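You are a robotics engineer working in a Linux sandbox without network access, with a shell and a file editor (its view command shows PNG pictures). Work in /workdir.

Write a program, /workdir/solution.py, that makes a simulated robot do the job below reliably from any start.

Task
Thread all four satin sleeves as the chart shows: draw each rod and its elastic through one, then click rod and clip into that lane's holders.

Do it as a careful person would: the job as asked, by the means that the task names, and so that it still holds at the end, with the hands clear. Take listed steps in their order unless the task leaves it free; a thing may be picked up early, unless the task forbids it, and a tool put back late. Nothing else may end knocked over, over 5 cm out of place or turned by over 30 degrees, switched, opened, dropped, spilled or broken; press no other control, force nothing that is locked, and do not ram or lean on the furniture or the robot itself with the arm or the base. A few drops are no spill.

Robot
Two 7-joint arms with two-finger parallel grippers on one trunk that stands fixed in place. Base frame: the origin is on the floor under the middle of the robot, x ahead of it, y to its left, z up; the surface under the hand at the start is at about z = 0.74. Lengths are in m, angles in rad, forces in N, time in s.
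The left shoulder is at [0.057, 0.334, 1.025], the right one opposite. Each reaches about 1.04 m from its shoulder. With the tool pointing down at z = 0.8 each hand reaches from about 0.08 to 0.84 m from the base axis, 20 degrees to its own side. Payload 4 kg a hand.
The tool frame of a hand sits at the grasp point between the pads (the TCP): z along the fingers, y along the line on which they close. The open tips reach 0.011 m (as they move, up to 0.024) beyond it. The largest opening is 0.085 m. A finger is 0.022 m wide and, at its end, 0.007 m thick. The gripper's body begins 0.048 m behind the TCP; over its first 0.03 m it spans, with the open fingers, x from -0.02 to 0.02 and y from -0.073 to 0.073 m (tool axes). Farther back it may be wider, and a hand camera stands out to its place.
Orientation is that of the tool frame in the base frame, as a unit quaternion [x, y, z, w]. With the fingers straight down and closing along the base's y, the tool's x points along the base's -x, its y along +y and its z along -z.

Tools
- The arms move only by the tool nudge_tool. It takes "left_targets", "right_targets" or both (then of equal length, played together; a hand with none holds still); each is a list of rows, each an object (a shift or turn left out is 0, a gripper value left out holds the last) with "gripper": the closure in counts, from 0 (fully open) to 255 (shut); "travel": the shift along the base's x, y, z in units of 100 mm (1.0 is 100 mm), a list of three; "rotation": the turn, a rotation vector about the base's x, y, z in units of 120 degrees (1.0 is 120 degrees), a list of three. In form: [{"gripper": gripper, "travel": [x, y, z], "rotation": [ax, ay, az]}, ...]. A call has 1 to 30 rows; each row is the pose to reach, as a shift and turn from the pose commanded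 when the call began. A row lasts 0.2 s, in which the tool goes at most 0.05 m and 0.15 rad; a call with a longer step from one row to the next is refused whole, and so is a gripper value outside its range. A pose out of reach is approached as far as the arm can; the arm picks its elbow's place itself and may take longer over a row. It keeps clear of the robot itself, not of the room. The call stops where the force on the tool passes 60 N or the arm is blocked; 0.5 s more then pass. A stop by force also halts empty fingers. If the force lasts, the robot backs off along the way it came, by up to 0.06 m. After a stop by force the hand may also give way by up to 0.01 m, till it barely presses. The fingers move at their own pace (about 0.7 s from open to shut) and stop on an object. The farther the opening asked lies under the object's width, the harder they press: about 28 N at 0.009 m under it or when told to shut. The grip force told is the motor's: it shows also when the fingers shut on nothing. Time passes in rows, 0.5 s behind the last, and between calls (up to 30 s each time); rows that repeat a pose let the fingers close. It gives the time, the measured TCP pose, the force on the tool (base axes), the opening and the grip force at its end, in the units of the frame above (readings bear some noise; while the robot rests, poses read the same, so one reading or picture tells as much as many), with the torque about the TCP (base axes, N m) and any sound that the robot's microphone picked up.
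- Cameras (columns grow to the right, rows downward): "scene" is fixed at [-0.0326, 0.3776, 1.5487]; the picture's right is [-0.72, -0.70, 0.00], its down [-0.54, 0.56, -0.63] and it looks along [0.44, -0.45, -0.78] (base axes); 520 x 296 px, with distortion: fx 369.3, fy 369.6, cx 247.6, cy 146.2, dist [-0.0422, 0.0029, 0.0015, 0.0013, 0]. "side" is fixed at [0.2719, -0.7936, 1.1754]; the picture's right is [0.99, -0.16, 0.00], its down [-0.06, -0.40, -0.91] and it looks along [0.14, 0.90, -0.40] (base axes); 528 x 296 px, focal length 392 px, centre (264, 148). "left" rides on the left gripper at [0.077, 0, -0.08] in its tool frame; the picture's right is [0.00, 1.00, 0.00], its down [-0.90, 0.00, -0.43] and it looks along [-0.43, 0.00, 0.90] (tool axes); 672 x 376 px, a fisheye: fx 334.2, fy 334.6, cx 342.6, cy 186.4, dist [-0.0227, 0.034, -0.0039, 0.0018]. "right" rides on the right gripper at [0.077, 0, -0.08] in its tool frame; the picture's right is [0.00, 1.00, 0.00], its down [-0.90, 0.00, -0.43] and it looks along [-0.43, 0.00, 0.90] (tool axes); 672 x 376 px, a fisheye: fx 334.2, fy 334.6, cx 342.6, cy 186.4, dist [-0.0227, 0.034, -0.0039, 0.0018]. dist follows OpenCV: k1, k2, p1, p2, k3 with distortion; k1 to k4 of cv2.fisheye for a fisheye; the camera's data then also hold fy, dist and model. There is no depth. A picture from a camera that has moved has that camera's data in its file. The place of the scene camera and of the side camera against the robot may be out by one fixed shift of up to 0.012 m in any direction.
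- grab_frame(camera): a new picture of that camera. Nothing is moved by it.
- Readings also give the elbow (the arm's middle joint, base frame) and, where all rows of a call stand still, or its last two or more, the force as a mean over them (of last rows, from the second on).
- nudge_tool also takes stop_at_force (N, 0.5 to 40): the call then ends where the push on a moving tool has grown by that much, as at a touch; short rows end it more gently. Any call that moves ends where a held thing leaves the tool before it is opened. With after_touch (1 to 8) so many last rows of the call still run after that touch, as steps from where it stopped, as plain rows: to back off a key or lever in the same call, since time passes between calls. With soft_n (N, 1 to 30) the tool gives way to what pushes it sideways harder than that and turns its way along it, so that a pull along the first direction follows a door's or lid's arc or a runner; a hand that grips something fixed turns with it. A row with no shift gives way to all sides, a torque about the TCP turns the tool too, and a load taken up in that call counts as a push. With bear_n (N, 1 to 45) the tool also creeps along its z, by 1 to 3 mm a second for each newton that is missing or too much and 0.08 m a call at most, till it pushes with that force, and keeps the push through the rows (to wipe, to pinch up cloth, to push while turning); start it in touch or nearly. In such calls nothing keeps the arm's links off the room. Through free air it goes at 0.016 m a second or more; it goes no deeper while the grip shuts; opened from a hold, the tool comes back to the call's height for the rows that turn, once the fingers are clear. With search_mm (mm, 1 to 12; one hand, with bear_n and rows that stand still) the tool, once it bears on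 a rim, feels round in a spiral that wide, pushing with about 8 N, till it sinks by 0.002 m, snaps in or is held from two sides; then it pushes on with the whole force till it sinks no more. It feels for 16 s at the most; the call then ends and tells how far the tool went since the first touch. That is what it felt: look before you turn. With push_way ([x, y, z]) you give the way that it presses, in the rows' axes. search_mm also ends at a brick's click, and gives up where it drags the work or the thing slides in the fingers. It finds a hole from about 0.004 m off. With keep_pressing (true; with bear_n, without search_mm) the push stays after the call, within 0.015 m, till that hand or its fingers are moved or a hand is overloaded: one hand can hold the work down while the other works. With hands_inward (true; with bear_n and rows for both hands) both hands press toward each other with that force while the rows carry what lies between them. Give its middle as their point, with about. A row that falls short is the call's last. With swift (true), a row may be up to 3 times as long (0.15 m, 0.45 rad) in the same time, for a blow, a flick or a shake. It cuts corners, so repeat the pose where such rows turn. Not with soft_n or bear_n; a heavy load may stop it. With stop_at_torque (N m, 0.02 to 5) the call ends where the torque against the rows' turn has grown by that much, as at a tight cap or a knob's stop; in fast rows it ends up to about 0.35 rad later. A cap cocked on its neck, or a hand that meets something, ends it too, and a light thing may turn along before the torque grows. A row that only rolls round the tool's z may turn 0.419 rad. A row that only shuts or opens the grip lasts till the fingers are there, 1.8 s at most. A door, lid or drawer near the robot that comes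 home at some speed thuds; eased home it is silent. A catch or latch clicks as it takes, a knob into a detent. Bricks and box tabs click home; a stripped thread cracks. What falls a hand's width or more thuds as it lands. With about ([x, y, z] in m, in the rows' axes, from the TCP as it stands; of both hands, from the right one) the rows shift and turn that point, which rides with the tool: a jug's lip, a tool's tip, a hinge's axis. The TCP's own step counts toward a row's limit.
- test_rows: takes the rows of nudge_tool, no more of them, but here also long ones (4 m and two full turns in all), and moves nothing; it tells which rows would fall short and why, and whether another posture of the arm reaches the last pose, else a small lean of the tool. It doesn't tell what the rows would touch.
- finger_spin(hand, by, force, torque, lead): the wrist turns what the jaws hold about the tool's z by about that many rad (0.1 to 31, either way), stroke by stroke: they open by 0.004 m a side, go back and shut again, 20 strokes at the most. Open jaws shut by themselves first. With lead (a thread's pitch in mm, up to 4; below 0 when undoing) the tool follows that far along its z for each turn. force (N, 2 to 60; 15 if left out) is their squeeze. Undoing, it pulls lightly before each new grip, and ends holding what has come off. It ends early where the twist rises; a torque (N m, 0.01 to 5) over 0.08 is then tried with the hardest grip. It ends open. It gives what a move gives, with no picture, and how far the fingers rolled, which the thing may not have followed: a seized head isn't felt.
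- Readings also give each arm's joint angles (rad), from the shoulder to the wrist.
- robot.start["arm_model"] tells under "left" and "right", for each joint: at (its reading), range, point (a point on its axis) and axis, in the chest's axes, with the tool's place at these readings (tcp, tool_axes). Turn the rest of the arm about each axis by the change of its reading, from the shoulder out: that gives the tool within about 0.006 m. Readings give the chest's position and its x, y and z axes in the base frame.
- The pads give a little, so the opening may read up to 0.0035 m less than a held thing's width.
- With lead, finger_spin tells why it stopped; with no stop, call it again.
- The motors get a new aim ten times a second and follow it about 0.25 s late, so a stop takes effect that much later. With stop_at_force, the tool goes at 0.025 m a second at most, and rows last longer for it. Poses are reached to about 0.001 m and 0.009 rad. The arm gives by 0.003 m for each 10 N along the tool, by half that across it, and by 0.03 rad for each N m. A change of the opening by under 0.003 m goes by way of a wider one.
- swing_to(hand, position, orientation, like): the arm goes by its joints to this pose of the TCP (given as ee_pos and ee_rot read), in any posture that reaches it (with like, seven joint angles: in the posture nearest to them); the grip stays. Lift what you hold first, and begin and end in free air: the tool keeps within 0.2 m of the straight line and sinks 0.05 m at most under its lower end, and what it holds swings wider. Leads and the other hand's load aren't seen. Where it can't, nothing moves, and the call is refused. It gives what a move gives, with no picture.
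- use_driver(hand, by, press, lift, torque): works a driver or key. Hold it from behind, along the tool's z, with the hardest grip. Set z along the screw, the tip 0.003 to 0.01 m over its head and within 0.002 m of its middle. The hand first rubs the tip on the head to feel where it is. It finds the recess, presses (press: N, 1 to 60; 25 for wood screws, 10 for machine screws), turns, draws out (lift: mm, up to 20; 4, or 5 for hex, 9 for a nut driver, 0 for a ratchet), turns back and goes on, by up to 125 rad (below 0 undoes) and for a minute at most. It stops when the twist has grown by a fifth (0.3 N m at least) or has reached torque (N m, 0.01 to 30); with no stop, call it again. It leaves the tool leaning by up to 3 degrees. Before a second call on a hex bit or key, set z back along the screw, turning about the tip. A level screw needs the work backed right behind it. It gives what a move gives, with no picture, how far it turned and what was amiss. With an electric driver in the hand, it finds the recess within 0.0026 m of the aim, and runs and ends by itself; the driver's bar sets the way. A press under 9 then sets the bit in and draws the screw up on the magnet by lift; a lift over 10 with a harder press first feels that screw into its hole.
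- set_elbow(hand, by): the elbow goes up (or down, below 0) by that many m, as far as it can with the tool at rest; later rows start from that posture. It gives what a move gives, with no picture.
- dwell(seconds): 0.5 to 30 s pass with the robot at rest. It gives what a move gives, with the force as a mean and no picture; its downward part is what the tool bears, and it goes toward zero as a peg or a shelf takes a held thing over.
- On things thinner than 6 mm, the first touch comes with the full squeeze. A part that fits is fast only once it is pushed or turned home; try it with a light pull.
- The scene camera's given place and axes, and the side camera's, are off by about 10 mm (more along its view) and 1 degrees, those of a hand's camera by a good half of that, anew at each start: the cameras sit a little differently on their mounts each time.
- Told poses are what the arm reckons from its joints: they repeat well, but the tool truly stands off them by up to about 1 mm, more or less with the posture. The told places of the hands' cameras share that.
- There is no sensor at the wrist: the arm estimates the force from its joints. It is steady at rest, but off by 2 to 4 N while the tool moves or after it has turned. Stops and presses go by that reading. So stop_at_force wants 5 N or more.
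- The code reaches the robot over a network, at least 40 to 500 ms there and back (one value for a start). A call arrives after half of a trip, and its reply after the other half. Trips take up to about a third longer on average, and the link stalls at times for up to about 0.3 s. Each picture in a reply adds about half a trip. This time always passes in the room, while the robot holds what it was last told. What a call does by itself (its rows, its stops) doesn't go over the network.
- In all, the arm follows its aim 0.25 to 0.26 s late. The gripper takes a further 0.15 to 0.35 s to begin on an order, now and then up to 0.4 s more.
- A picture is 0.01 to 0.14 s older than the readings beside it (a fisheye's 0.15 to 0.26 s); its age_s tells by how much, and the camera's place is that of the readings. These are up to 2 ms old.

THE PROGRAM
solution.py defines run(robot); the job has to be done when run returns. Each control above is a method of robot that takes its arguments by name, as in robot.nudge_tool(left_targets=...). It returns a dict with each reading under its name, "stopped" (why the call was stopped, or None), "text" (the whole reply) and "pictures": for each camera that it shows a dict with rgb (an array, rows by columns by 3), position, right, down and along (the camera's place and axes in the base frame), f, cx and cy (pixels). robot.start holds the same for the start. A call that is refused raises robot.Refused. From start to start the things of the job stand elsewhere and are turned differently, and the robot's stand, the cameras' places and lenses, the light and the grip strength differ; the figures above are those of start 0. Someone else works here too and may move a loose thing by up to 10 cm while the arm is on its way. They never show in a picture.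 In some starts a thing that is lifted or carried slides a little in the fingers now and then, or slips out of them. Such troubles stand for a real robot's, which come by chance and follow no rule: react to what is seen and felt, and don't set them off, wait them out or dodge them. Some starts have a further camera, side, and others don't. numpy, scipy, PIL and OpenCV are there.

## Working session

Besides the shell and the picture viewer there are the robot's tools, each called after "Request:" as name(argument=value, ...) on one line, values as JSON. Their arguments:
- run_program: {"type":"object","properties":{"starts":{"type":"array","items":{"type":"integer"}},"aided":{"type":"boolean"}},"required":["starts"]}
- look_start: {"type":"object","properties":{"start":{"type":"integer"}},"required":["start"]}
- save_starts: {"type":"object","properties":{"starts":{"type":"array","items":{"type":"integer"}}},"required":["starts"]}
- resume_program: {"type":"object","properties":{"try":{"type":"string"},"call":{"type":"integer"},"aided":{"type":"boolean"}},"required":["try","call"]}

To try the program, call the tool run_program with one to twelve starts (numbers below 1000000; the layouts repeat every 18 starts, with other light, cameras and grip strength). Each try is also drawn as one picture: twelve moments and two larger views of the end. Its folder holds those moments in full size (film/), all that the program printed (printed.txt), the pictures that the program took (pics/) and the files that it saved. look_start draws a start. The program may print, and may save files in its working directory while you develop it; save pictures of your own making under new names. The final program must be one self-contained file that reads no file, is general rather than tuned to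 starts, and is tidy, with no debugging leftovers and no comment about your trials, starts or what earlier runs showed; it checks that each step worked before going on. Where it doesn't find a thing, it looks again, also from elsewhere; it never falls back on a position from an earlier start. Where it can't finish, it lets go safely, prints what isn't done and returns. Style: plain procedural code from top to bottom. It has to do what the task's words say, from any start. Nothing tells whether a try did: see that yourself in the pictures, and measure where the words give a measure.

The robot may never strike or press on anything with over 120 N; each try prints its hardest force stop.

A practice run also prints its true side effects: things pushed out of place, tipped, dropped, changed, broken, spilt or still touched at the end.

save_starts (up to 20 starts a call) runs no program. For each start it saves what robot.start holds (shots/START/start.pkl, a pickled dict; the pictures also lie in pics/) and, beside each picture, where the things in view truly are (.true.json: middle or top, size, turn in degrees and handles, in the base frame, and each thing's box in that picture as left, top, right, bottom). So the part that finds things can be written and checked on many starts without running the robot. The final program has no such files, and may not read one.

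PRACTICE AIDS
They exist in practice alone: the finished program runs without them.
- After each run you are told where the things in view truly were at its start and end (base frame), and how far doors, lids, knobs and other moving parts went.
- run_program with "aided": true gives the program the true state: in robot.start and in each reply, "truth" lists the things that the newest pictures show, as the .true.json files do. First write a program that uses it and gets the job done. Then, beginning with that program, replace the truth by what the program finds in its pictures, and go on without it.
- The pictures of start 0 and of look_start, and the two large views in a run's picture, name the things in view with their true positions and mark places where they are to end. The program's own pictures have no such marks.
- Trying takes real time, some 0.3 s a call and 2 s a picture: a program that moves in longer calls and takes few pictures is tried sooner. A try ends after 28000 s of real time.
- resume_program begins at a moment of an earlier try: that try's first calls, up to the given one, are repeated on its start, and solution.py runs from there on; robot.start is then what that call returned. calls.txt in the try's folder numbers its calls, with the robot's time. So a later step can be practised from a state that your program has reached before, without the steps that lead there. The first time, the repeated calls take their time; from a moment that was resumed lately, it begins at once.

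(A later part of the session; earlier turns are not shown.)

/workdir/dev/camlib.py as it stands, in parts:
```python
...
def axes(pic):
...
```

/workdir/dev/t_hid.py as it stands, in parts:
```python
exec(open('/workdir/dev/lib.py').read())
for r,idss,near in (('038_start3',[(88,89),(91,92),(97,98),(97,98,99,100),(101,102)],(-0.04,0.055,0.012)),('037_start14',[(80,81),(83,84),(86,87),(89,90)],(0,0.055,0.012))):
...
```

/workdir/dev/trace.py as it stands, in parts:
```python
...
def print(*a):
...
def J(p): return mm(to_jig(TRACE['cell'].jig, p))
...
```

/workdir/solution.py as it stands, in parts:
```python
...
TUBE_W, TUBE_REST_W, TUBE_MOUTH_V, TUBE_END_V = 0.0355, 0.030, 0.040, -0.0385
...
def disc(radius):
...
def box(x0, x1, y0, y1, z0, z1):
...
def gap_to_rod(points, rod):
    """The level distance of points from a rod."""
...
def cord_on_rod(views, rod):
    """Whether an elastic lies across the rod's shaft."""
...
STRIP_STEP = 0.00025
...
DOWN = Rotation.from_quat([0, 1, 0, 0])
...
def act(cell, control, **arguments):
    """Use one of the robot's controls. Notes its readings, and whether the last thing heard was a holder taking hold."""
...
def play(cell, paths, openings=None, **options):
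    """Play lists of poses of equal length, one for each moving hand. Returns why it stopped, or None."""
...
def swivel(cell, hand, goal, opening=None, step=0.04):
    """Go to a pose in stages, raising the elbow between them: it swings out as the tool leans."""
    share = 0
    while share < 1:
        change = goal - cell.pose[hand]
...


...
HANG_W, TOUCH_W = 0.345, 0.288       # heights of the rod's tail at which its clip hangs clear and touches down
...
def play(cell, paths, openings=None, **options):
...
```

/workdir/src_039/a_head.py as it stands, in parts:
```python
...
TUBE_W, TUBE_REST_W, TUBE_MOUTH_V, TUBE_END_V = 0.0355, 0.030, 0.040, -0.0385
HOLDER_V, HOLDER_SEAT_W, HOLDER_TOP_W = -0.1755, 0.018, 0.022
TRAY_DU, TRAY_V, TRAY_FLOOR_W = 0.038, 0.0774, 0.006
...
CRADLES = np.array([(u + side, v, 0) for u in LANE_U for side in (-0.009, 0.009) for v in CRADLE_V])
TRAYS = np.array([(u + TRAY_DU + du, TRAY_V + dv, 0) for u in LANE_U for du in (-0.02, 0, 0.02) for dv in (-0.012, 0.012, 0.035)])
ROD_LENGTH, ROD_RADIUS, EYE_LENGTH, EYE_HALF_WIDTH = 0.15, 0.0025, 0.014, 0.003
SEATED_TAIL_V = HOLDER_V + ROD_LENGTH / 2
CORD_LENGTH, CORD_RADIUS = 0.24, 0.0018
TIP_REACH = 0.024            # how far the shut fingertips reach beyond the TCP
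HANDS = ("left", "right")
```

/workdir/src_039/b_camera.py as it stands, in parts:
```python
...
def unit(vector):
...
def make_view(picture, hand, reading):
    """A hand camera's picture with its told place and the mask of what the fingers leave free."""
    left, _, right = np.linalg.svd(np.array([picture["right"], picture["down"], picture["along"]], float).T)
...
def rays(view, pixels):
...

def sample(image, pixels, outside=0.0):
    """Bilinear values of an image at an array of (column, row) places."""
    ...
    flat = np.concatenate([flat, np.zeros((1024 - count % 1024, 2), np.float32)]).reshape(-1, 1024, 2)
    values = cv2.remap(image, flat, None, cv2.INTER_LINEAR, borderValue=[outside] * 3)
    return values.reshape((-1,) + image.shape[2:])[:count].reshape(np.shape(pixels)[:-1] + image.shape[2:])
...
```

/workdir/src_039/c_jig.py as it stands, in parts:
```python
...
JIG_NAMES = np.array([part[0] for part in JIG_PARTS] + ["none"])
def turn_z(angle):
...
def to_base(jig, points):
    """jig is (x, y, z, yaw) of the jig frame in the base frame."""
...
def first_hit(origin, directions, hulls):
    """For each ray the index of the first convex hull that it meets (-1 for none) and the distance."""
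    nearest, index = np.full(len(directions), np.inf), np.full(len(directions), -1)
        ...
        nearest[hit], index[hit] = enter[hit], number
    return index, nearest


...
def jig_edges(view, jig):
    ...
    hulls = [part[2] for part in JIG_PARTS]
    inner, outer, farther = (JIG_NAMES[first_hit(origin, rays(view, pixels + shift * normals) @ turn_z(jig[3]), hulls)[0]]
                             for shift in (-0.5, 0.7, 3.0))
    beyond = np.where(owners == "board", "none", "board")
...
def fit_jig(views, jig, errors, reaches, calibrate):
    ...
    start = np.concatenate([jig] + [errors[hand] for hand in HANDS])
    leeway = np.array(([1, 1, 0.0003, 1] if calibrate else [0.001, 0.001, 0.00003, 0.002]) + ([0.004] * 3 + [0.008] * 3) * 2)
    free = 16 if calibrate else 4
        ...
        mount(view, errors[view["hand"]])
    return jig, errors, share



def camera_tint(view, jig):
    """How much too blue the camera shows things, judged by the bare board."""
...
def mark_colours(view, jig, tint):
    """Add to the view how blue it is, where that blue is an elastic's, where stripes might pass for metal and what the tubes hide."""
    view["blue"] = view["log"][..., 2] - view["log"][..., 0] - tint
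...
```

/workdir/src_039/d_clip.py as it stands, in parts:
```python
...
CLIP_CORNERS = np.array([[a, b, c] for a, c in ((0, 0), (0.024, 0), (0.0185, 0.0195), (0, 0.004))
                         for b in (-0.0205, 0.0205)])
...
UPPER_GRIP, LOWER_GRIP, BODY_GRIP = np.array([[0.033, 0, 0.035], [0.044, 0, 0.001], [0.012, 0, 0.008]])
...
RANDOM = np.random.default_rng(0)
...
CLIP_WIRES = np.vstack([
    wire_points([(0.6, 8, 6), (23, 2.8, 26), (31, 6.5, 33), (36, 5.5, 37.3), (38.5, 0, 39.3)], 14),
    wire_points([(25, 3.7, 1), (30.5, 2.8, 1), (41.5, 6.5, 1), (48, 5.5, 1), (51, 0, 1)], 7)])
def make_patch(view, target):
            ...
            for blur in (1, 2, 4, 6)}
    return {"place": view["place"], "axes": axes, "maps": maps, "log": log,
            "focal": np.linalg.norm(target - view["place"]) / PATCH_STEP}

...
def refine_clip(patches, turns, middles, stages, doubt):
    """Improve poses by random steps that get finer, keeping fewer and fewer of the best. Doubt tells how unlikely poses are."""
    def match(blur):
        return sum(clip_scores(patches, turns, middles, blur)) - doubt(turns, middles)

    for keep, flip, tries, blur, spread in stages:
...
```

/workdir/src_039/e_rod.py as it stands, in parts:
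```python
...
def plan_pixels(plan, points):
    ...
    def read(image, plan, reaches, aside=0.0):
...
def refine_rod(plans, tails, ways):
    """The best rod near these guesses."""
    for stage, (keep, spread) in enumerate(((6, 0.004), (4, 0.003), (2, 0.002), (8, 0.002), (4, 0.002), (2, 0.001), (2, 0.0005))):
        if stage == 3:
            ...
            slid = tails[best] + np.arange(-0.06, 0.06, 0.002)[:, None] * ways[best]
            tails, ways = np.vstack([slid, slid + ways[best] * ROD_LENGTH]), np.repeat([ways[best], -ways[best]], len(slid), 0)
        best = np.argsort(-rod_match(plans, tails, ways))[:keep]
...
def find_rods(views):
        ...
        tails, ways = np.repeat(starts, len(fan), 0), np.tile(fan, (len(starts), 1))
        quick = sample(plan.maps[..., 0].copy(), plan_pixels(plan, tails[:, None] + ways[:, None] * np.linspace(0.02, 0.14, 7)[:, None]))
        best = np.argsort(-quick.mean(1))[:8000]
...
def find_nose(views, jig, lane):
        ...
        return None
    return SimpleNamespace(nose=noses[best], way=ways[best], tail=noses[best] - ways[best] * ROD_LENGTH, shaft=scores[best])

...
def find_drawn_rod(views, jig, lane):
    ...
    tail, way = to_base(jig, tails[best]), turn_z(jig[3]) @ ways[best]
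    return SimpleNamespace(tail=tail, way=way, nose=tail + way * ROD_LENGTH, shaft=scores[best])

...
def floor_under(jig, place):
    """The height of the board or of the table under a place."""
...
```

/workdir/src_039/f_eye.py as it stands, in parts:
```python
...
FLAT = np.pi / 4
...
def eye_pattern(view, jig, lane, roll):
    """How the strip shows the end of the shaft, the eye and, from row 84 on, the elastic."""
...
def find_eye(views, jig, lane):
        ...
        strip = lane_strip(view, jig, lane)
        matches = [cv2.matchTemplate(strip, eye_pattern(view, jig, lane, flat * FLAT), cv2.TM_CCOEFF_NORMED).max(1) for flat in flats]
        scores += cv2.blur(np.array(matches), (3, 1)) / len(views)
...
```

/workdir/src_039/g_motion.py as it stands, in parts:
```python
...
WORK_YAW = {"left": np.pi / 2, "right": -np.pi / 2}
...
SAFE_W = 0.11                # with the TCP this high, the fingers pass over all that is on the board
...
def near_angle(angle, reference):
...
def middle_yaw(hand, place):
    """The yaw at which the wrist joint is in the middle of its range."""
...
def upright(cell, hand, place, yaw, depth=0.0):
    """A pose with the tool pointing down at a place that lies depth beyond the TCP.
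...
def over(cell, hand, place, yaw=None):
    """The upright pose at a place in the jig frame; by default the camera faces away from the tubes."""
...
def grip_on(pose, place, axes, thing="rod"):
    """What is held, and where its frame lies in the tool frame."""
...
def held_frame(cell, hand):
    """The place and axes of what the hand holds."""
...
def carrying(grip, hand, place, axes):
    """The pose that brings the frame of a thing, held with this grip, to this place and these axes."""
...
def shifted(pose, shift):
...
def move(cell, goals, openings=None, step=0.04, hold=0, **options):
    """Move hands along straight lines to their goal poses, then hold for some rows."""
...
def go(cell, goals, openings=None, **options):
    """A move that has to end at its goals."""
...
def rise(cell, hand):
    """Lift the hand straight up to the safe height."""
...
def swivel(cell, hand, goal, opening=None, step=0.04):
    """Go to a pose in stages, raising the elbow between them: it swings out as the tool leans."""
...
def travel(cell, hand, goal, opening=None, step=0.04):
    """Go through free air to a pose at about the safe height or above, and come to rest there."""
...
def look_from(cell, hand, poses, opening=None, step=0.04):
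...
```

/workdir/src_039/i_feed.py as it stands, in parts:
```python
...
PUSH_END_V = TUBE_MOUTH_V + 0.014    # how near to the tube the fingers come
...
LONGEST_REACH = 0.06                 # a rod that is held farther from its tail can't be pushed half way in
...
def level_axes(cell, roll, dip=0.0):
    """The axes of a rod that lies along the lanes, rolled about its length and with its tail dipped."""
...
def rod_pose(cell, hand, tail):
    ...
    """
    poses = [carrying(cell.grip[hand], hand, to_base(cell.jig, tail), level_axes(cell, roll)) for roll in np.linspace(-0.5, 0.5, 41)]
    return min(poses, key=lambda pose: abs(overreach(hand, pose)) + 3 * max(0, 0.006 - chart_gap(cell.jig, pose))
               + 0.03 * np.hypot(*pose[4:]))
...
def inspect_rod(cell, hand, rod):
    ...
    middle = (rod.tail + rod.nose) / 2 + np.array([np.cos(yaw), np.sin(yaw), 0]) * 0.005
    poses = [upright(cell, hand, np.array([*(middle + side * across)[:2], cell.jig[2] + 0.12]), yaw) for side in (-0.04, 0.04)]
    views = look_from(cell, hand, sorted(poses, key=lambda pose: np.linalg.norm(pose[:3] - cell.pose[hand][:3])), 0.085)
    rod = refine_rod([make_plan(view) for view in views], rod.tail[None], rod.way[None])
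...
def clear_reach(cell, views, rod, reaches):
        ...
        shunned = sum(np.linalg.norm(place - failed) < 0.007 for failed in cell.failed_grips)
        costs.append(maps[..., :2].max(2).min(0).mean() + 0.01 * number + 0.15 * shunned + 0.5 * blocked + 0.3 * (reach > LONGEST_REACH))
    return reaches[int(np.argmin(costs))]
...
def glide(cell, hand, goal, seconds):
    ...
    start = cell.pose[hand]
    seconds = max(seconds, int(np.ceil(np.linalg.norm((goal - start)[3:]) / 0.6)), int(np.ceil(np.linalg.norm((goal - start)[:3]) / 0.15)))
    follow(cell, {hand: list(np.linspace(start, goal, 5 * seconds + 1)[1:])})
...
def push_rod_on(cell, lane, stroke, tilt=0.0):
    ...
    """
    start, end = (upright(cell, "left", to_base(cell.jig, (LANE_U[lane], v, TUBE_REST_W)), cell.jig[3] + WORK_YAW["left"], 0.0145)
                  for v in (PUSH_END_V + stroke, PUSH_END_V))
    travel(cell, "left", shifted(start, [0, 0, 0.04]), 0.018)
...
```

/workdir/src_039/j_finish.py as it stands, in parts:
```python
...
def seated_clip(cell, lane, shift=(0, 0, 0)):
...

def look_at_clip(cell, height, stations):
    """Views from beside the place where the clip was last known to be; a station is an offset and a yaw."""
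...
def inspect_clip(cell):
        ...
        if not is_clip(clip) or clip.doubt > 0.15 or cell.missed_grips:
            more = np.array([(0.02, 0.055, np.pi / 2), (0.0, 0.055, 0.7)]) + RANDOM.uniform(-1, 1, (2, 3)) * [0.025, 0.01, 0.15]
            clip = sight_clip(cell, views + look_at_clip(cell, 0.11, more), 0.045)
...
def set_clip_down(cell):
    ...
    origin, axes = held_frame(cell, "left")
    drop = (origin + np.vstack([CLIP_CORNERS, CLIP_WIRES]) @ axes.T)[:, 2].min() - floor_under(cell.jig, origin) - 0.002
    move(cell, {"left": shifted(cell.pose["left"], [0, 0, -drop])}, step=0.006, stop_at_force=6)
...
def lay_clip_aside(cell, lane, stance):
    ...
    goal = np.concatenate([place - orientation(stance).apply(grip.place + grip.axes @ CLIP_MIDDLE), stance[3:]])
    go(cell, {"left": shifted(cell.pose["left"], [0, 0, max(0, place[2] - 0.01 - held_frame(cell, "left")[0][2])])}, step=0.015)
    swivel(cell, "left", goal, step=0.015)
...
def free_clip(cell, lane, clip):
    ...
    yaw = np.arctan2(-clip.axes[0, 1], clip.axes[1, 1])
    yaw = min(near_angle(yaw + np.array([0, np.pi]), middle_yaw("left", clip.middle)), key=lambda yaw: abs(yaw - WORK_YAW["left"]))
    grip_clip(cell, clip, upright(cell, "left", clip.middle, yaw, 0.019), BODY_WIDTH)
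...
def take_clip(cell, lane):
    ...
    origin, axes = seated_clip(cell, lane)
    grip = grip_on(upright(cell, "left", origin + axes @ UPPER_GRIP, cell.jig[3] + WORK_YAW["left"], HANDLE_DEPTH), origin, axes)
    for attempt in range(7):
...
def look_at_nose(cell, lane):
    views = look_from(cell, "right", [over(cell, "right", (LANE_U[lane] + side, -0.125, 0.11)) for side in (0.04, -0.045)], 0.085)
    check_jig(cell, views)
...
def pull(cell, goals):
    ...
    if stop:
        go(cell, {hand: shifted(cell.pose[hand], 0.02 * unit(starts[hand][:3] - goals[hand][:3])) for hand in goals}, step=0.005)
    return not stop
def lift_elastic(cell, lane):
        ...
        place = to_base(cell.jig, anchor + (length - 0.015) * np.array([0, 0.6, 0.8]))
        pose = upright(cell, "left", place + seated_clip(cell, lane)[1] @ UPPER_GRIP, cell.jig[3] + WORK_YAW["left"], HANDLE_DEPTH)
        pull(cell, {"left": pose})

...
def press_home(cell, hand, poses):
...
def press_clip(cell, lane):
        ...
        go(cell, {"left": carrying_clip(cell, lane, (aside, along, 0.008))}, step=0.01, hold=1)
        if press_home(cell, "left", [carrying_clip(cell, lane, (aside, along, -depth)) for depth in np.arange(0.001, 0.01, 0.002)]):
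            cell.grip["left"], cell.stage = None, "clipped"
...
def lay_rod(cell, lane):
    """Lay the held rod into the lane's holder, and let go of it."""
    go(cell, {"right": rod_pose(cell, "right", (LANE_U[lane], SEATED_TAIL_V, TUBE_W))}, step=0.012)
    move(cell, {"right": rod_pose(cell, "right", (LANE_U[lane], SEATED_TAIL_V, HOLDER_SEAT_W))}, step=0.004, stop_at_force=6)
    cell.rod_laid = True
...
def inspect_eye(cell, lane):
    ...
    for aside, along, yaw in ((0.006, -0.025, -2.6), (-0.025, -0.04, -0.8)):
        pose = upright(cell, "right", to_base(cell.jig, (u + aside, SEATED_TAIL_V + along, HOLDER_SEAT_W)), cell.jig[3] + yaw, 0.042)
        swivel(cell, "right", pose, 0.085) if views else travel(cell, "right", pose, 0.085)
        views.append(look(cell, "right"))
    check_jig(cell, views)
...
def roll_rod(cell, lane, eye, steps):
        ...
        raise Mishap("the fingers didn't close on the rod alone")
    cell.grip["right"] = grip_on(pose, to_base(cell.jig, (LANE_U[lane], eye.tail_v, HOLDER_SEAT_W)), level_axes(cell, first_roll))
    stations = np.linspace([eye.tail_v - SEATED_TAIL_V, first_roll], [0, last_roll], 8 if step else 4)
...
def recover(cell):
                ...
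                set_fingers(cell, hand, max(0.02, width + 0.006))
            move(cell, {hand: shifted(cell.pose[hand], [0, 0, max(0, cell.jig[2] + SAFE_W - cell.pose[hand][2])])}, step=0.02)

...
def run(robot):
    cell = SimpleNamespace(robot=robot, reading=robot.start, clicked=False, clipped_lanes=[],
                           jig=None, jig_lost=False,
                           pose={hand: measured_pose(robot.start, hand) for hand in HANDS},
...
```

```bash
cd /workdir; cat src/[a-y]_*.py > /tmp/all.py; awk 'length>125{print FILENAME": "FNR": "length}' src/*.py; python - <<'E'
import ast,re
s=open('/tmp/all.py').read()
t=ast.parse(s)
names=[]
for n in t.body:
    if isinstance(n,(ast.FunctionDef,ast.ClassDef)): names.append(n.name)
    elif isinstance(n,ast.Assign):
        for x in ast.walk(n.targets[0]):
            if isinstance(x,ast.Name): names.append(x.id)
for n in names:
    if len(re.findall(r'\b'+n+r'\b',s))<2: print('unused',n)
# unused locals / params
for f in ast.walk(t):
    if isinstance(f,ast.FunctionDef):
        st={x.id for x in ast.walk(f) if isinstance(x,ast.Name) and isinstance(x.ctx,ast.Store)}|{a.arg for a in f.args.args}
        ld={x.id for x in ast.walk(f) if isinstance(x,ast.Name) and isinstance(x.ctx,ast.Load)}
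        u=st-ld-{'_'}
        if u: print(f.name,u)
E
grep -n '"log"\]' /tmp/all.py | head -20; grep -n '\.shaft' /tmp/all.py; cat dev/trace.py; cat dev/ed.py
```

```text
src/a_head.py: 30: 130
src/c_jig.py: 202: 134
src/d_clip.py: 96: 128
src/e_rod.py: 82: 130
src/e_rod.py: 86: 127
src/e_rod.py: 115: 137
src/f_eye.py: 40: 134
src/i_feed.py: 30: 133
src/i_feed.py: 69: 127
src/i_feed.py: 90: 137
src/i_feed.py: 152: 139
src/i_feed.py: 183: 130
src/j_finish.py: 44: 128
src/j_finish.py: 123: 128
src/j_finish.py: 131: 131
src/j_finish.py: 167: 129
src/j_finish.py: 186: 130
src/j_finish.py: 214: 126
src/j_finish.py: 220: 129
src/j_finish.py: 229: 131
src/j_finish.py: 273: 132
src/j_finish.py: 300: 133
src/j_finish.py: 357: 130
src/j_finish.py: 410: 126
unused CORD_RADIUS
53:    view["log"] = np.log(cv2.GaussianBlur(view["rgb"].astype(np.float32), (0, 0), 0.7) + 8)
215:            mask = (colour_feature(view["log"], colour) > level) * free_mask(view)
268:    colours, logs = sample(view["rgb"].astype(np.float32), lines), sample(view["log"], lines)
331:    logs = sample(view["log"], pixels)[sample(view["free"], pixels) > 0.99]
337:    view["blue"] = view["log"][..., 2] - view["log"][..., 0] - tint
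392:    log, free = sample(view["log"], pixels), (sample(view["open"], pixels) > 0.99).astype(np.float32)
541:        log, blue = sample(view["log"], pixels), sample(view["blue"], pixels)
652:    for rod in sorted(rods, key=lambda rod: -rod.shaft - rod.ends):
654:        if rod.shaft > 0.3 and rod.ends > 0.25 and all(np.mean(gap_to_rod(shaft, other) < 0.004) < 0.35 for other in found):
1204:        return 2 * cord_on_rod(views, rod) + (0 if at_home else 1 if cradled else 0.6) + 0.5 * shunned - rod.shaft - rod.ends
1217:    if rod.shaft < 0.3 or rod.ends < 0.2:


# ---- development tracing (not part of the final program)
import pickle, time, builtins, functools
_play = play
_log = open('log.txt', 'w')
def say(*a):
    builtins.print(*a, file=_log, flush=True)
def print(*a):
    say('PRINT', *a); builtins.print(*a)
TRACE = {'n': 0, 'cell': None, 'truth': None}
def _things(reply):
    t = reply.get('truth'); return t['things'] if isinstance(t, dict) else t
def mm(p): return (np.asarray(p) * 1000).round(1).tolist()
def J(p): return mm(to_jig(TRACE['cell'].jig, p))
def play(cell, paths, openings=None, **options):
    TRACE['cell'] = cell
    out = _play(cell, paths, openings, **options)
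    o = cell.reading
    extra = [l for l in o['text'].split('\n') if not l.startswith(('left_', 'right_', 'chest', 'time_s')) and 'allow a turn' not in l and 'so far' not in l and not l.startswith('stopped')]
    for h in paths:
        p = np.array(o[h + '_ee_pos'])
        say('   .', o['time_s'], h[0], J(p) if cell.jig is not None else p, np.degrees(cell.pose[h][3:]).round(0).tolist(), 'F', o[h + '_ft_force'], 'w', o[h + '_width'], 'e', round(to_jig(cell.jig, o[h + '_elbow'])[1], 2) if cell.jig is not None else 0, out or '', extra or '')
    return out
def look(cell, hand):
    reply = cell.robot.grab_frame(camera=hand)
    view = mount(make_view(reply["pictures"][hand], hand, cell.reading), cell.errors[hand])
    view['truth'] = _things(reply); view['id'] = TRACE['n']
    if view['truth']: TRACE['truth'] = view['truth']
    d = {k: v for k, v in view.items() if k not in ('log', 'free')}; d['jig'] = cell.jig; d['errors'] = cell.errors; d['time'] = cell.reading['time_s']; d['tint'] = cell.tint[hand]
    pickle.dump(d, open('v%03d.pkl' % TRACE['n'], 'wb'))
    say('   . view', TRACE['n'], hand)
    TRACE['n'] += 1
    view["free"] = free_mask(view)
    return view if cell.jig is None else mark_colours(view, cell.jig, cell.tint[hand])
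def _near(name, p):
    T = [t for t in TRACE['truth'] or [] if t['name'] == name]
    return min(T, key=lambda t: np.linalg.norm(np.array(t['centre']) - p)) if T else None
def _show(x):
    if isinstance(x, (list, tuple)): return '[' + ', '.join(s for s in map(_show, x) if s) + ']'
    if isinstance(x, dict): return ''
    if isinstance(x, SimpleNamespace) and hasattr(x, 'nose'):
        c = (x.tail + x.nose) / 2; t = _near('jig rod', c)
        s = 'rod %s>%s %.2f %.2f' % (J(x.tail), J(x.nose), x.shaft, getattr(x, 'ends', 0))
        return s + (' err %s yaw %.1f' % (mm(c - t['centre']), near_angle(np.arctan2(x.way[1], x.way[0]) - np.radians(t['yaw']), 0) * 57.3) if t else '')
    if isinstance(x, SimpleNamespace) and hasattr(x, 'tail_v'):
        t = _near('jig rod', to_base(TRACE['cell'].jig, (to_jig(TRACE['cell'].jig, TRACE['cell'].pose['right'][:3])[0] + 0.025, HOLDER_V, 0.018)))
        return 'eye off %.1f roll %.0f %s' % ((x.tail_v - SEATED_TAIL_V) * 1000, x.flats * 45, x.scores.round(2)) + (' true %s off %.1f tilt %s' % (J(t['centre']), J(t['centre'])[1] + 175.5, t['tilt']) if t else '')
    if isinstance(x, SimpleNamespace) and hasattr(x, 'wires'):
        c = x.origin + x.axes @ [0.0255, 0, 0.0195]; t = _near('stop clip', c)
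        s = 'clip %s yaw %.0f tilt %.0f sc %.2f %.2f' % (J(x.origin), np.degrees(np.arctan2(-x.axes[1, 0], -x.axes[0, 0])), np.degrees(np.arccos(x.axes[2, 2])), x.outline, x.wires)
        return s + (' err %s true %s %s' % (mm(c - t['centre']), t['yaw'], t['tilt']) if t else '')
    return str(np.round(x, 4).tolist()) if isinstance(x, (float, np.ndarray, np.floating)) else str(x)
def _wrap(name, show):
    f = globals()[name]
    def g(*a, **k):
        if not show: say('>', name, *[_show(x) for x in a[1:] if isinstance(x, (int, float, tuple))])
        out = f(*a, **k)
        if show: say('  =', name, _show(out if name != 'fit_jig' else (mm(out[0]), out[2])))
        return out
    globals()[name] = g
for _n in ('find_rods', 'inspect_rod', 'fit_clip', 'refit_clip', 'find_nose', 'find_drawn_rod', 'landing_place', 'clear_place', 'clear_reach', 'fit_jig', 'cord_on_rod', 'find_eye'): _wrap(_n, True)
for _n in ('feed_rod', 'grip_rod', 'land_clip', 'push_clip_over', 'turn_clip', 'free_clip', 'push_rod_on', 'feed_again', 'push_rod_in', 'take_clip', 'take_nose', 'draw_through', 'lay_rod', 'roll_rod', 'press_rod', 'press_clip', 'recover'): _wrap(_n, False)
import re
def sub(f, a, b):
    s = open(f).read(); assert s.count(a) == 1, (f, a, s.count(a)); open(f, 'w').write(s.replace(a, b))
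def subdef(f, name, new):
    s = open(f).read(); m = re.search(r'^def %s\(.*?(?=^\n\n|\Z)' % name, s, re.S | re.M); assert m, name
    new = new.strip('\n') + '\n' if new.strip() else ''
    open(f, 'w').write(s[:m.start()] + new + s[m.end() + (0 if new else 2):])
A, B, C, D, E, F, G, H, I, J = ('/workdir/src/' + n + '.py' for n in 'a_head b_camera c_jig d_clip e_rod f_eye g_motion h_survey i_feed j_finish'.split())
```

```bash
cd /workdir; cat > /tmp/tidy.py <<'E'
import sys
sys.path.insert(0,'/workdir/dev'); from ed import *
sub(A,'''TRAYS = np.array([(u + TRAY_DU + du, TRAY_V + dv, 0) for u in LANE_U for du in (-0.02, 0, 0.02) for dv in (-0.012, 0.012, 0.035)])''',
'''TRAYS = np.array([(u + TRAY_DU + du, TRAY_V + dv, 0)
                  for u in LANE_U for du in (-0.02, 0, 0.02) for dv in (-0.012, 0.012, 0.035)])''')
sub(A,'CORD_LENGTH, CORD_RADIUS = 0.24, 0.0018','CORD_LENGTH = 0.24')
sub(B,"A hand camera's picture with its told place and the mask of what the fingers leave free.","A hand camera's picture with its lens, its told place and the hand's readings.")
sub(B,'def sample(image, pixels, outside=0.0):','def sample(image, pixels):')
sub(B,'cv2.remap(image, flat, None, cv2.INTER_LINEAR, borderValue=[outside] * 3)','cv2.remap(image, flat, None, cv2.INTER_LINEAR)')
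sub(C,'return jig, errors, share\n\n\n\n','return jig, errors, share\n\n\n')
sub(C,'''    """Add to the view how blue it is, where that blue is an elastic's, where stripes might pass for metal and what the tubes hide."""''',
'''    """Add maps to the view: blueness, elastic, what the tubes leave open, and stripes that might pass for metal."""''')
sub(C,'''    inner, outer, farther = (JIG_NAMES[first_hit(origin, rays(view, pixels + shift * normals) @ turn_z(jig[3]), hulls)[0]]
                             for shift in (-0.5, 0.7, 3.0))''','''    sights = (rays(view, pixels + shift * normals) @ turn_z(jig[3]) for shift in (-0.5, 0.7, 3.0))
    inner, outer, farther = (JIG_NAMES[first_hit(origin, directions, hulls)] for directions in sights)''')
sub(C,'"""For each ray the index of the first convex hull that it meets (-1 for none) and the distance."""','"""For each ray the index of the first convex hull that it meets, or -1."""')
sub(C,'    return index, nearest\n','    return index\n')
sub(C,'''    leeway = np.array(([1, 1, 0.0003, 1] if calibrate else [0.001, 0.001, 0.00003, 0.002]) + ([0.004] * 3 + [0.008] * 3) * 2)''',
'''    jig_leeway = [1, 1, 0.0003, 1] if calibrate else [0.001, 0.001, 0.00003, 0.002]
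    leeway = np.array(jig_leeway + ([0.004] * 3 + [0.008] * 3) * len(HANDS))''')
sub(D,'''    """Improve poses by random steps that get finer, keeping fewer and fewer of the best. Doubt tells how unlikely poses are."""''',
'''    """Improve poses by random steps that get finer, keeping fewer and fewer of the best.

    Doubt tells how unlikely poses are, whatever the pictures show.
    """''')
sub(D,'''"maps": maps, "log": log,
            "focal"''','''"maps": maps,
            "focal"''')
sub(E,'''    for stage, (keep, spread) in enumerate(((6, 0.004), (4, 0.003), (2, 0.002), (8, 0.002), (4, 0.002), (2, 0.001), (2, 0.0005))):''',
'''    stages = ((6, 0.004), (4, 0.003), (2, 0.002), (8, 0.002), (4, 0.002), (2, 0.001), (2, 0.0005))
    for stage, (keep, spread) in enumerate(stages):''')
sub(E,'''            tails, ways = np.vstack([slid, slid + ways[best] * ROD_LENGTH]), np.repeat([ways[best], -ways[best]], len(slid), 0)''',
'''            tails = np.vstack([slid, slid + ways[best] * ROD_LENGTH])
            ways = np.repeat([ways[best], -ways[best]], len(slid), 0)''')
sub(E,'''        quick = sample(plan.maps[..., 0].copy(), plan_pixels(plan, tails[:, None] + ways[:, None] * np.linspace(0.02, 0.14, 7)[:, None]))''',
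'''        shafts = tails[:, None] + ways[:, None] * np.linspace(0.02, 0.14, 7)[:, None]
        quick = sample(plan.maps[..., 0].copy(), plan_pixels(plan, shafts))''')
sub(E,'tail=noses[best] - ways[best] * ROD_LENGTH, shaft=scores[best])','tail=noses[best] - ways[best] * ROD_LENGTH)')
sub(E,'nose=tail + way * ROD_LENGTH, shaft=scores[best])','nose=tail + way * ROD_LENGTH)')
sub(F,'''        matches = [cv2.matchTemplate(strip, eye_pattern(view, jig, lane, flat * FLAT), cv2.TM_CCOEFF_NORMED).max(1) for flat in flats]''',
'''        patterns = [eye_pattern(view, jig, lane, flat * FLAT) for flat in flats]
        matches = [cv2.matchTemplate(strip, pattern, cv2.TM_CCOEFF_NORMED).max(1) for pattern in patterns]''')
sub(I,'''    poses = [carrying(cell.grip[hand], hand, to_base(cell.jig, tail), level_axes(cell, roll)) for roll in np.linspace(-0.5, 0.5, 41)]''',
'''    poses = [carrying(cell.grip[hand], hand, to_base(cell.jig, tail), level_axes(cell, roll))
             for roll in np.linspace(-0.5, 0.5, 41)]''')
sub(I,'''    poses = [upright(cell, hand, np.array([*(middle + side * across)[:2], cell.jig[2] + 0.12]), yaw) for side in (-0.04, 0.04)]
    views = look_from(cell, hand, sorted(poses, key=lambda pose: np.linalg.norm(pose[:3] - cell.pose[hand][:3])), 0.085)''',
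'''    places = [np.array([*(middle + side * across)[:2], cell.jig[2] + 0.12]) for side in (-0.04, 0.04)]
    poses = [upright(cell, hand, place, yaw) for place in places]
    poses.sort(key=lambda pose: np.linalg.norm(pose[:3] - cell.pose[hand][:3]))
    views = look_from(cell, hand, poses, 0.085)''')
sub(I,'''        costs.append(maps[..., :2].max(2).min(0).mean() + 0.01 * number + 0.15 * shunned + 0.5 * blocked + 0.3 * (reach > LONGEST_REACH))''',
'''        clutter = maps[..., :2].max(2).min(0).mean()
        costs.append(clutter + 0.01 * number + 0.15 * shunned + 0.5 * blocked + 0.3 * (reach > LONGEST_REACH))''')
sub(I,'''    seconds = max(seconds, int(np.ceil(np.linalg.norm((goal - start)[3:]) / 0.6)), int(np.ceil(np.linalg.norm((goal - start)[:3]) / 0.15)))''',
'''    shift, turn = np.linalg.norm((goal - start)[:3]), np.linalg.norm((goal - start)[3:])
    seconds = int(np.ceil(max(seconds, shift / 0.15, turn / 0.6)))''')
sub(I,'''    start, end = (upright(cell, "left", to_base(cell.jig, (LANE_U[lane], v, TUBE_REST_W)), cell.jig[3] + WORK_YAW["left"], 0.0145)
                  for v in (PUSH_END_V + stroke, PUSH_END_V))''','''    places = to_base(cell.jig, [(LANE_U[lane], v, TUBE_REST_W) for v in (PUSH_END_V + stroke, PUSH_END_V)])
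    start, end = (upright(cell, "left", place, cell.jig[3] + WORK_YAW["left"], 0.0145) for place in places)''')
sub(J,'''            more = np.array([(0.02, 0.055, np.pi / 2), (0.0, 0.055, 0.7)]) + RANDOM.uniform(-1, 1, (2, 3)) * [0.025, 0.01, 0.15]''',
'''            jitter = RANDOM.uniform(-1, 1, (2, 3)) * [0.025, 0.01, 0.15]
            more = np.array([(0.02, 0.055, np.pi / 2), (0.0, 0.055, 0.7)]) + jitter''')
sub(J,'''    drop = (origin + np.vstack([CLIP_CORNERS, CLIP_WIRES]) @ axes.T)[:, 2].min() - floor_under(cell.jig, origin) - 0.002''',
'''    lowest = (origin + np.vstack([CLIP_CORNERS, CLIP_WIRES]) @ axes.T)[:, 2].min()
    drop = lowest - floor_under(cell.jig, origin) - 0.002''')
sub(J,'''    go(cell, {"left": shifted(cell.pose["left"], [0, 0, max(0, place[2] - 0.01 - held_frame(cell, "left")[0][2])])}, step=0.015)''',
'''    lift = max(0, place[2] - 0.01 - held_frame(cell, "left")[0][2])
    go(cell, {"left": shifted(cell.pose["left"], [0, 0, lift])}, step=0.015)''')
sub(J,'''    yaw = min(near_angle(yaw + np.array([0, np.pi]), middle_yaw("left", clip.middle)), key=lambda yaw: abs(yaw - WORK_YAW["left"]))''',
'''    yaws = near_angle(yaw + np.array([0, np.pi]), middle_yaw("left", clip.middle))
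    yaw = yaws[np.abs(yaws - WORK_YAW["left"]).argmin()]''')
sub(J,'''def look_at_clip(cell, height, stations):''','''def handle_pose(cell, lane, origin):
    """The pose that holds the upper handle of a level clip that has its origin at this place and faces the tubes."""
    handle = origin + seated_clip(cell, lane)[1] @ UPPER_GRIP
    return upright(cell, "left", handle, cell.jig[3] + WORK_YAW["left"], HANDLE_DEPTH)


def look_at_clip(cell, height, stations):''')
sub(J,'''    grip = grip_on(upright(cell, "left", origin + axes @ UPPER_GRIP, cell.jig[3] + WORK_YAW["left"], HANDLE_DEPTH), origin, axes)''',
'''    grip = grip_on(handle_pose(cell, lane, origin), origin, axes)''')
sub(J,'''        pose = upright(cell, "left", place + seated_clip(cell, lane)[1] @ UPPER_GRIP, cell.jig[3] + WORK_YAW["left"], HANDLE_DEPTH)
        pull(cell, {"left": pose})''','''        pull(cell, {"left": handle_pose(cell, lane, place)})''')
sub(J,'''    views = look_from(cell, "right", [over(cell, "right", (LANE_U[lane] + side, -0.125, 0.11)) for side in (0.04, -0.045)], 0.085)''',
'''    poses = [over(cell, "right", (LANE_U[lane] + side, -0.125, 0.11)) for side in (0.04, -0.045)]
    views = look_from(cell, "right", poses, 0.085)''')
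sub(J,'''        go(cell, {hand: shifted(cell.pose[hand], 0.02 * unit(starts[hand][:3] - goals[hand][:3])) for hand in goals}, step=0.005)''',
'''        ways_back = {hand: unit(starts[hand][:3] - goals[hand][:3]) for hand in goals}
        go(cell, {hand: shifted(cell.pose[hand], 0.02 * way) for hand, way in ways_back.items()}, step=0.005)''')
sub(J,'''        if press_home(cell, "left", [carrying_clip(cell, lane, (aside, along, -depth)) for depth in np.arange(0.001, 0.01, 0.002)]):''',
'''        presses = [carrying_clip(cell, lane, (aside, along, -depth)) for depth in np.arange(0.001, 0.01, 0.002)]
        if press_home(cell, "left", presses):''')
sub(J,'''    go(cell, {"right": rod_pose(cell, "right", (LANE_U[lane], SEATED_TAIL_V, TUBE_W))}, step=0.012)
    move(cell, {"right": rod_pose(cell, "right", (LANE_U[lane], SEATED_TAIL_V, HOLDER_SEAT_W))}, step=0.004, stop_at_force=6)''',
'''    above, seat = (rod_pose(cell, "right", (LANE_U[lane], SEATED_TAIL_V, w)) for w in (TUBE_W, HOLDER_SEAT_W))
    go(cell, {"right": above}, step=0.012)
    move(cell, {"right": seat}, step=0.004, stop_at_force=6)''')
sub(J,'''        pose = upright(cell, "right", to_base(cell.jig, (u + aside, SEATED_TAIL_V + along, HOLDER_SEAT_W)), cell.jig[3] + yaw, 0.042)
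        swivel(cell, "right", pose, 0.085) if views else travel(cell, "right", pose, 0.085)
''','''        place = to_base(cell.jig, (u + aside, SEATED_TAIL_V + along, HOLDER_SEAT_W))
        if not views:
            rise(cell, "right")
        swivel(cell, "right", upright(cell, "right", place, cell.jig[3] + yaw, 0.042), 0.085)
''')
sub(J,'''    cell.grip["right"] = grip_on(pose, to_base(cell.jig, (LANE_U[lane], eye.tail_v, HOLDER_SEAT_W)), level_axes(cell, first_roll))''',
'''    tail = to_base(cell.jig, (LANE_U[lane], eye.tail_v, HOLDER_SEAT_W))
    cell.grip["right"] = grip_on(pose, tail, level_axes(cell, first_roll))''')
sub(J,'''            move(cell, {hand: shifted(cell.pose[hand], [0, 0, max(0, cell.jig[2] + SAFE_W - cell.pose[hand][2])])}, step=0.02)''',
'''            lift = max(0, cell.jig[2] + SAFE_W - cell.pose[hand][2])
            move(cell, {hand: shifted(cell.pose[hand], [0, 0, lift])}, step=0.02)''')
sub(J,'''clicked=False, clipped_lanes=[],
                           jig=None, jig_lost=False,''','''clicked=False, clipped_lanes=[], jig=None, jig_lost=False,''')
sub('/workdir/dev/trace.py',"J(x.nose), x.shaft,","J(x.nose), getattr(x, 'shaft', 0),")
E
python /tmp/tidy.py; grep -n 'patch\["log"\]\|first_hit' src/*.py; awk 'length>120{print FILENAME": "FNR": "length": "$0}' src/*.py
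```

```text
src/c_jig.py:53:def first_hit(origin, directions, hulls):
src/c_jig.py:124:    inner, outer, farther = (JIG_NAMES[first_hit(origin, directions, hulls)] for directions in sights)
src/d_clip.py: 71: 122:         normals *= (np.sign(((first - corners.mean(1, keepdims=True)) * normals).sum(2)) * (1 + blur) / length)[..., None]
src/e_rod.py: 17: 121:         sharp = np.linalg.norm(np.gradient(pixels, axis=0), axis=2) + np.linalg.norm(np.gradient(pixels, axis=1), axis=2)
src/e_rod.py: 35: 121:             maps=np.dstack([cv2.GaussianBlur(metal, (0, 0), 1), cv2.GaussianBlur(cv2.dilate(cord, disc(1)), (0, 0), 1.5),
src/e_rod.py: 135: 124:         if rod.shaft > 0.3 and rod.ends > 0.25 and all(np.mean(gap_to_rod(shaft, other) < 0.004) < 0.35 for other in found):
src/e_rod.py: 176: 125:     off_tube = np.linalg.norm(leaving - [LANE_U[lane], TUBE_END_V, TUBE_REST_W + 0.001], axis=1) * (tails[:, 1] > TUBE_END_V)
src/f_eye.py: 44: 123:     return SimpleNamespace(tail_v=SEATED_TAIL_V + (row + 84 - 260) * STRIP_STEP, flats=flats[number], scores=scores.max(1))
src/g_motion.py: 11: 122: HAND_CORNERS = np.vstack([box(-0.02, 0.02, -0.073, 0.073, -0.1, -0.048), box(0.062, 0.097, -0.018, 0.018, -0.11, -0.072)])
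src/g_motion.py: 149: 121:     """Use one of the robot's controls. Notes its readings, and whether the last thing heard was a holder taking hold."""
src/g_motion.py: 190: 121:     return play(cell, {hand: [cell.pose[hand] + share * change for share in shares] for hand, change in changes.items()},
src/g_motion.py: 218: 122:         act(cell, cell.robot.swing_to, hand=hand, position=place.tolist(), orientation=DOWN.as_quat().tolist(), like=like)
src/g_motion.py: 263: 123:         go(cell, {hand: cell.pose[hand] + share * change}, None if opening is None else {hand: opening}, step=step, hold=1)
src/i_feed.py: 60: 125:         return 2 * cord_on_rod(views, rod) + (0 if at_home else 1 if cradled else 0.6) + 0.5 * shunned - rod.shaft - rod.ends
src/i_feed.py: 177: 123:     arc = [(0.237 * np.sin(angle), TOUCH_W - 0.239 + 0.237 * np.cos(angle)) for angle in np.radians(np.linspace(5, 45, 8))]
src/i_feed.py: 234: 122:     cell.other_rods = np.reshape([np.linspace(other.tail, other.nose, 20) for other in rods if other is not rod], (-1, 3))
src/j_finish.py: 29: 125:     poses = [over(cell, "left", (np.clip(u + aside, -0.15, 0.15), v + along, height), yaw) for aside, along, yaw in stations]
src/j_finish.py: 36: 124:     if clip is None or any(np.linalg.norm(clip.origin - seated_clip(cell, lane)[0]) < 0.008 for lane in cell.clipped_lanes):
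src/j_finish.py: 225: 126:     """A move that may tighten the elastic; if it does, the hands give way a little. Tells whether they got to their goals."""
src/j_finish.py: 328: 125:     axes = Rotation.from_euler("xyz", [pitch, -lean, cell.jig[3]]).as_matrix() @ turn_z(WORK_YAW["right"]) @ DOWN.as_matrix()
```

```bash
cd /workdir; cat > /tmp/tidy2.py <<'E'
import sys
sys.path.insert(0,'/workdir/dev'); from ed import *
sub(D,'''        normals *= (np.sign(((first - corners.mean(1, keepdims=True)) * normals).sum(2)) * (1 + blur) / length)[..., None]''',
'''        outward = np.sign(((first - corners.mean(1, keepdims=True)) * normals).sum(2))
        normals *= (outward * (1 + blur) / length)[..., None]''')
sub(E,'''        sharp = np.linalg.norm(np.gradient(pixels, axis=0), axis=2) + np.linalg.norm(np.gradient(pixels, axis=1), axis=2)''',
'''        sharp = sum(np.linalg.norm(np.gradient(pixels, axis=axis), axis=2) for axis in (0, 1))''')
sub(E,'''            maps=np.dstack([cv2.GaussianBlur(metal, (0, 0), 1), cv2.GaussianBlur(cv2.dilate(cord, disc(1)), (0, 0), 1.5),
                            free]).astype(np.float32))''','''            maps=np.dstack([cv2.GaussianBlur(metal, (0, 0), 1),
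                            cv2.GaussianBlur(cv2.dilate(cord, disc(1)), (0, 0), 1.5), free]).astype(np.float32))''')
sub(E,'''        if rod.shaft > 0.3 and rod.ends > 0.25 and all(np.mean(gap_to_rod(shaft, other) < 0.004) < 0.35 for other in found):''',
'''        apart = all(np.mean(gap_to_rod(shaft, other) < 0.004) < 0.35 for other in found)
        if apart and rod.shaft > 0.3 and rod.ends > 0.25:''')
sub(E,'''    off_tube = np.linalg.norm(leaving - [LANE_U[lane], TUBE_END_V, TUBE_REST_W + 0.001], axis=1) * (tails[:, 1] > TUBE_END_V)''',
'''    in_tube = tails[:, 1] > TUBE_END_V
    off_tube = in_tube * np.linalg.norm(leaving - [LANE_U[lane], TUBE_END_V, TUBE_REST_W + 0.001], axis=1)''')
sub(F,'''    return SimpleNamespace(tail_v=SEATED_TAIL_V + (row + 84 - 260) * STRIP_STEP, flats=flats[number], scores=scores.max(1))''',
'''    tail_v = SEATED_TAIL_V + (row + 84 - 260) * STRIP_STEP
    return SimpleNamespace(tail_v=tail_v, flats=flats[number], scores=scores.max(1))''')
sub(G,'''HAND_CORNERS = np.vstack([box(-0.02, 0.02, -0.073, 0.073, -0.1, -0.048), box(0.062, 0.097, -0.018, 0.018, -0.11, -0.072)])''',
'''HAND_CORNERS = np.vstack([box(-0.02, 0.02, -0.073, 0.073, -0.1, -0.048),
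                          box(0.062, 0.097, -0.018, 0.018, -0.11, -0.072)])''')
sub(G,'''"""Use one of the robot's controls. Notes its readings, and whether the last thing heard was a holder taking hold."""''',
'''"""Use one of the robot's controls. Notes its readings, a lost grip and whether a holder was heard to take hold."""''')
sub(G,'''    return play(cell, {hand: [cell.pose[hand] + share * change for share in shares] for hand, change in changes.items()},
                openings, **options)''','''    paths = {hand: [cell.pose[hand] + share * change for share in shares] for hand, change in changes.items()}
    return play(cell, paths, openings, **options)''')
sub(G,'''        act(cell, cell.robot.swing_to, hand=hand, position=place.tolist(), orientation=DOWN.as_quat().tolist(), like=like)''',
'''        act(cell, cell.robot.swing_to, hand=hand, position=place.tolist(), orientation=DOWN.as_quat().tolist(),
            like=like)''')
sub(G,'''    share = 0
    while share < 1:''','''    share, openings = 0, None if opening is None else {hand: opening}
    while share < 1:''')
sub(G,'''share * change}, None if opening is None else {hand: opening}, step=step, hold=1)''','''share * change}, openings, step=step, hold=1)''')
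sub(I,'''        return 2 * cord_on_rod(views, rod) + (0 if at_home else 1 if cradled else 0.6) + 0.5 * shunned - rod.shaft - rod.ends''',
'''        out_of_turn = 0 if at_home else 1 if cradled else 0.6
        return 2 * cord_on_rod(views, rod) + out_of_turn + 0.5 * shunned - rod.shaft - rod.ends''')
sub(I,'''    arc = [(0.237 * np.sin(angle), TOUCH_W - 0.239 + 0.237 * np.cos(angle)) for angle in np.radians(np.linspace(5, 45, 8))]''',
'''    angles = np.radians(np.linspace(5, 45, 8))
    arc = [(0.237 * np.sin(angle), TOUCH_W - 0.239 + 0.237 * np.cos(angle)) for angle in angles]''')
sub(I,'''    cell.other_rods = np.reshape([np.linspace(other.tail, other.nose, 20) for other in rods if other is not rod], (-1, 3))''',
'''    shafts = [np.linspace(other.tail, other.nose, 20) for other in rods if other is not rod]
    cell.other_rods = np.reshape(shafts, (-1, 3))''')
sub(J,'''    poses = [over(cell, "left", (np.clip(u + aside, -0.15, 0.15), v + along, height), yaw) for aside, along, yaw in stations]''',
'''    poses = [over(cell, "left", (np.clip(u + aside, -0.15, 0.15), v + along, height), yaw)
             for aside, along, yaw in stations]''')
sub(J,'''    if clip is None or any(np.linalg.norm(clip.origin - seated_clip(cell, lane)[0]) < 0.008 for lane in cell.clipped_lanes):''',
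'''    seats = [seated_clip(cell, lane)[0] for lane in cell.clipped_lanes]
    if clip is None or any(np.linalg.norm(clip.origin - seat) < 0.008 for seat in seats):''')
sub(J,'''"""A move that may tighten the elastic; if it does, the hands give way a little. Tells whether they got to their goals."""''',
'''"""A move that may tighten the elastic; if it does, the hands give way a little. Tells whether it got through."""''')
sub(J,'''    axes = Rotation.from_euler("xyz", [pitch, -lean, cell.jig[3]]).as_matrix() @ turn_z(WORK_YAW["right"]) @ DOWN.as_matrix()''',
'''    tilt = Rotation.from_euler("xyz", [pitch, -lean, cell.jig[3]]).as_matrix()
    axes = tilt @ turn_z(WORK_YAW["right"]) @ DOWN.as_matrix()''')
E
python /tmp/tidy2.py; awk 'length>120{print FILENAME": "FNR": "length": "$0}' src/*.py; cat > dev/final.sh <<'E'
#!/bin/bash
cd /workdir; cat src/[a-y]_*.py > solution.py; python -c "import solution" && wc -l solution.py
E
chmod +x dev/final.sh; dev/final.sh; cp -r src src_040; df -h /workdir | tail -1; du -sh runs
```

```text
1911 solution.py
/dev/vda        252G  9.2G   73G  12% /
7.6G	runs
```

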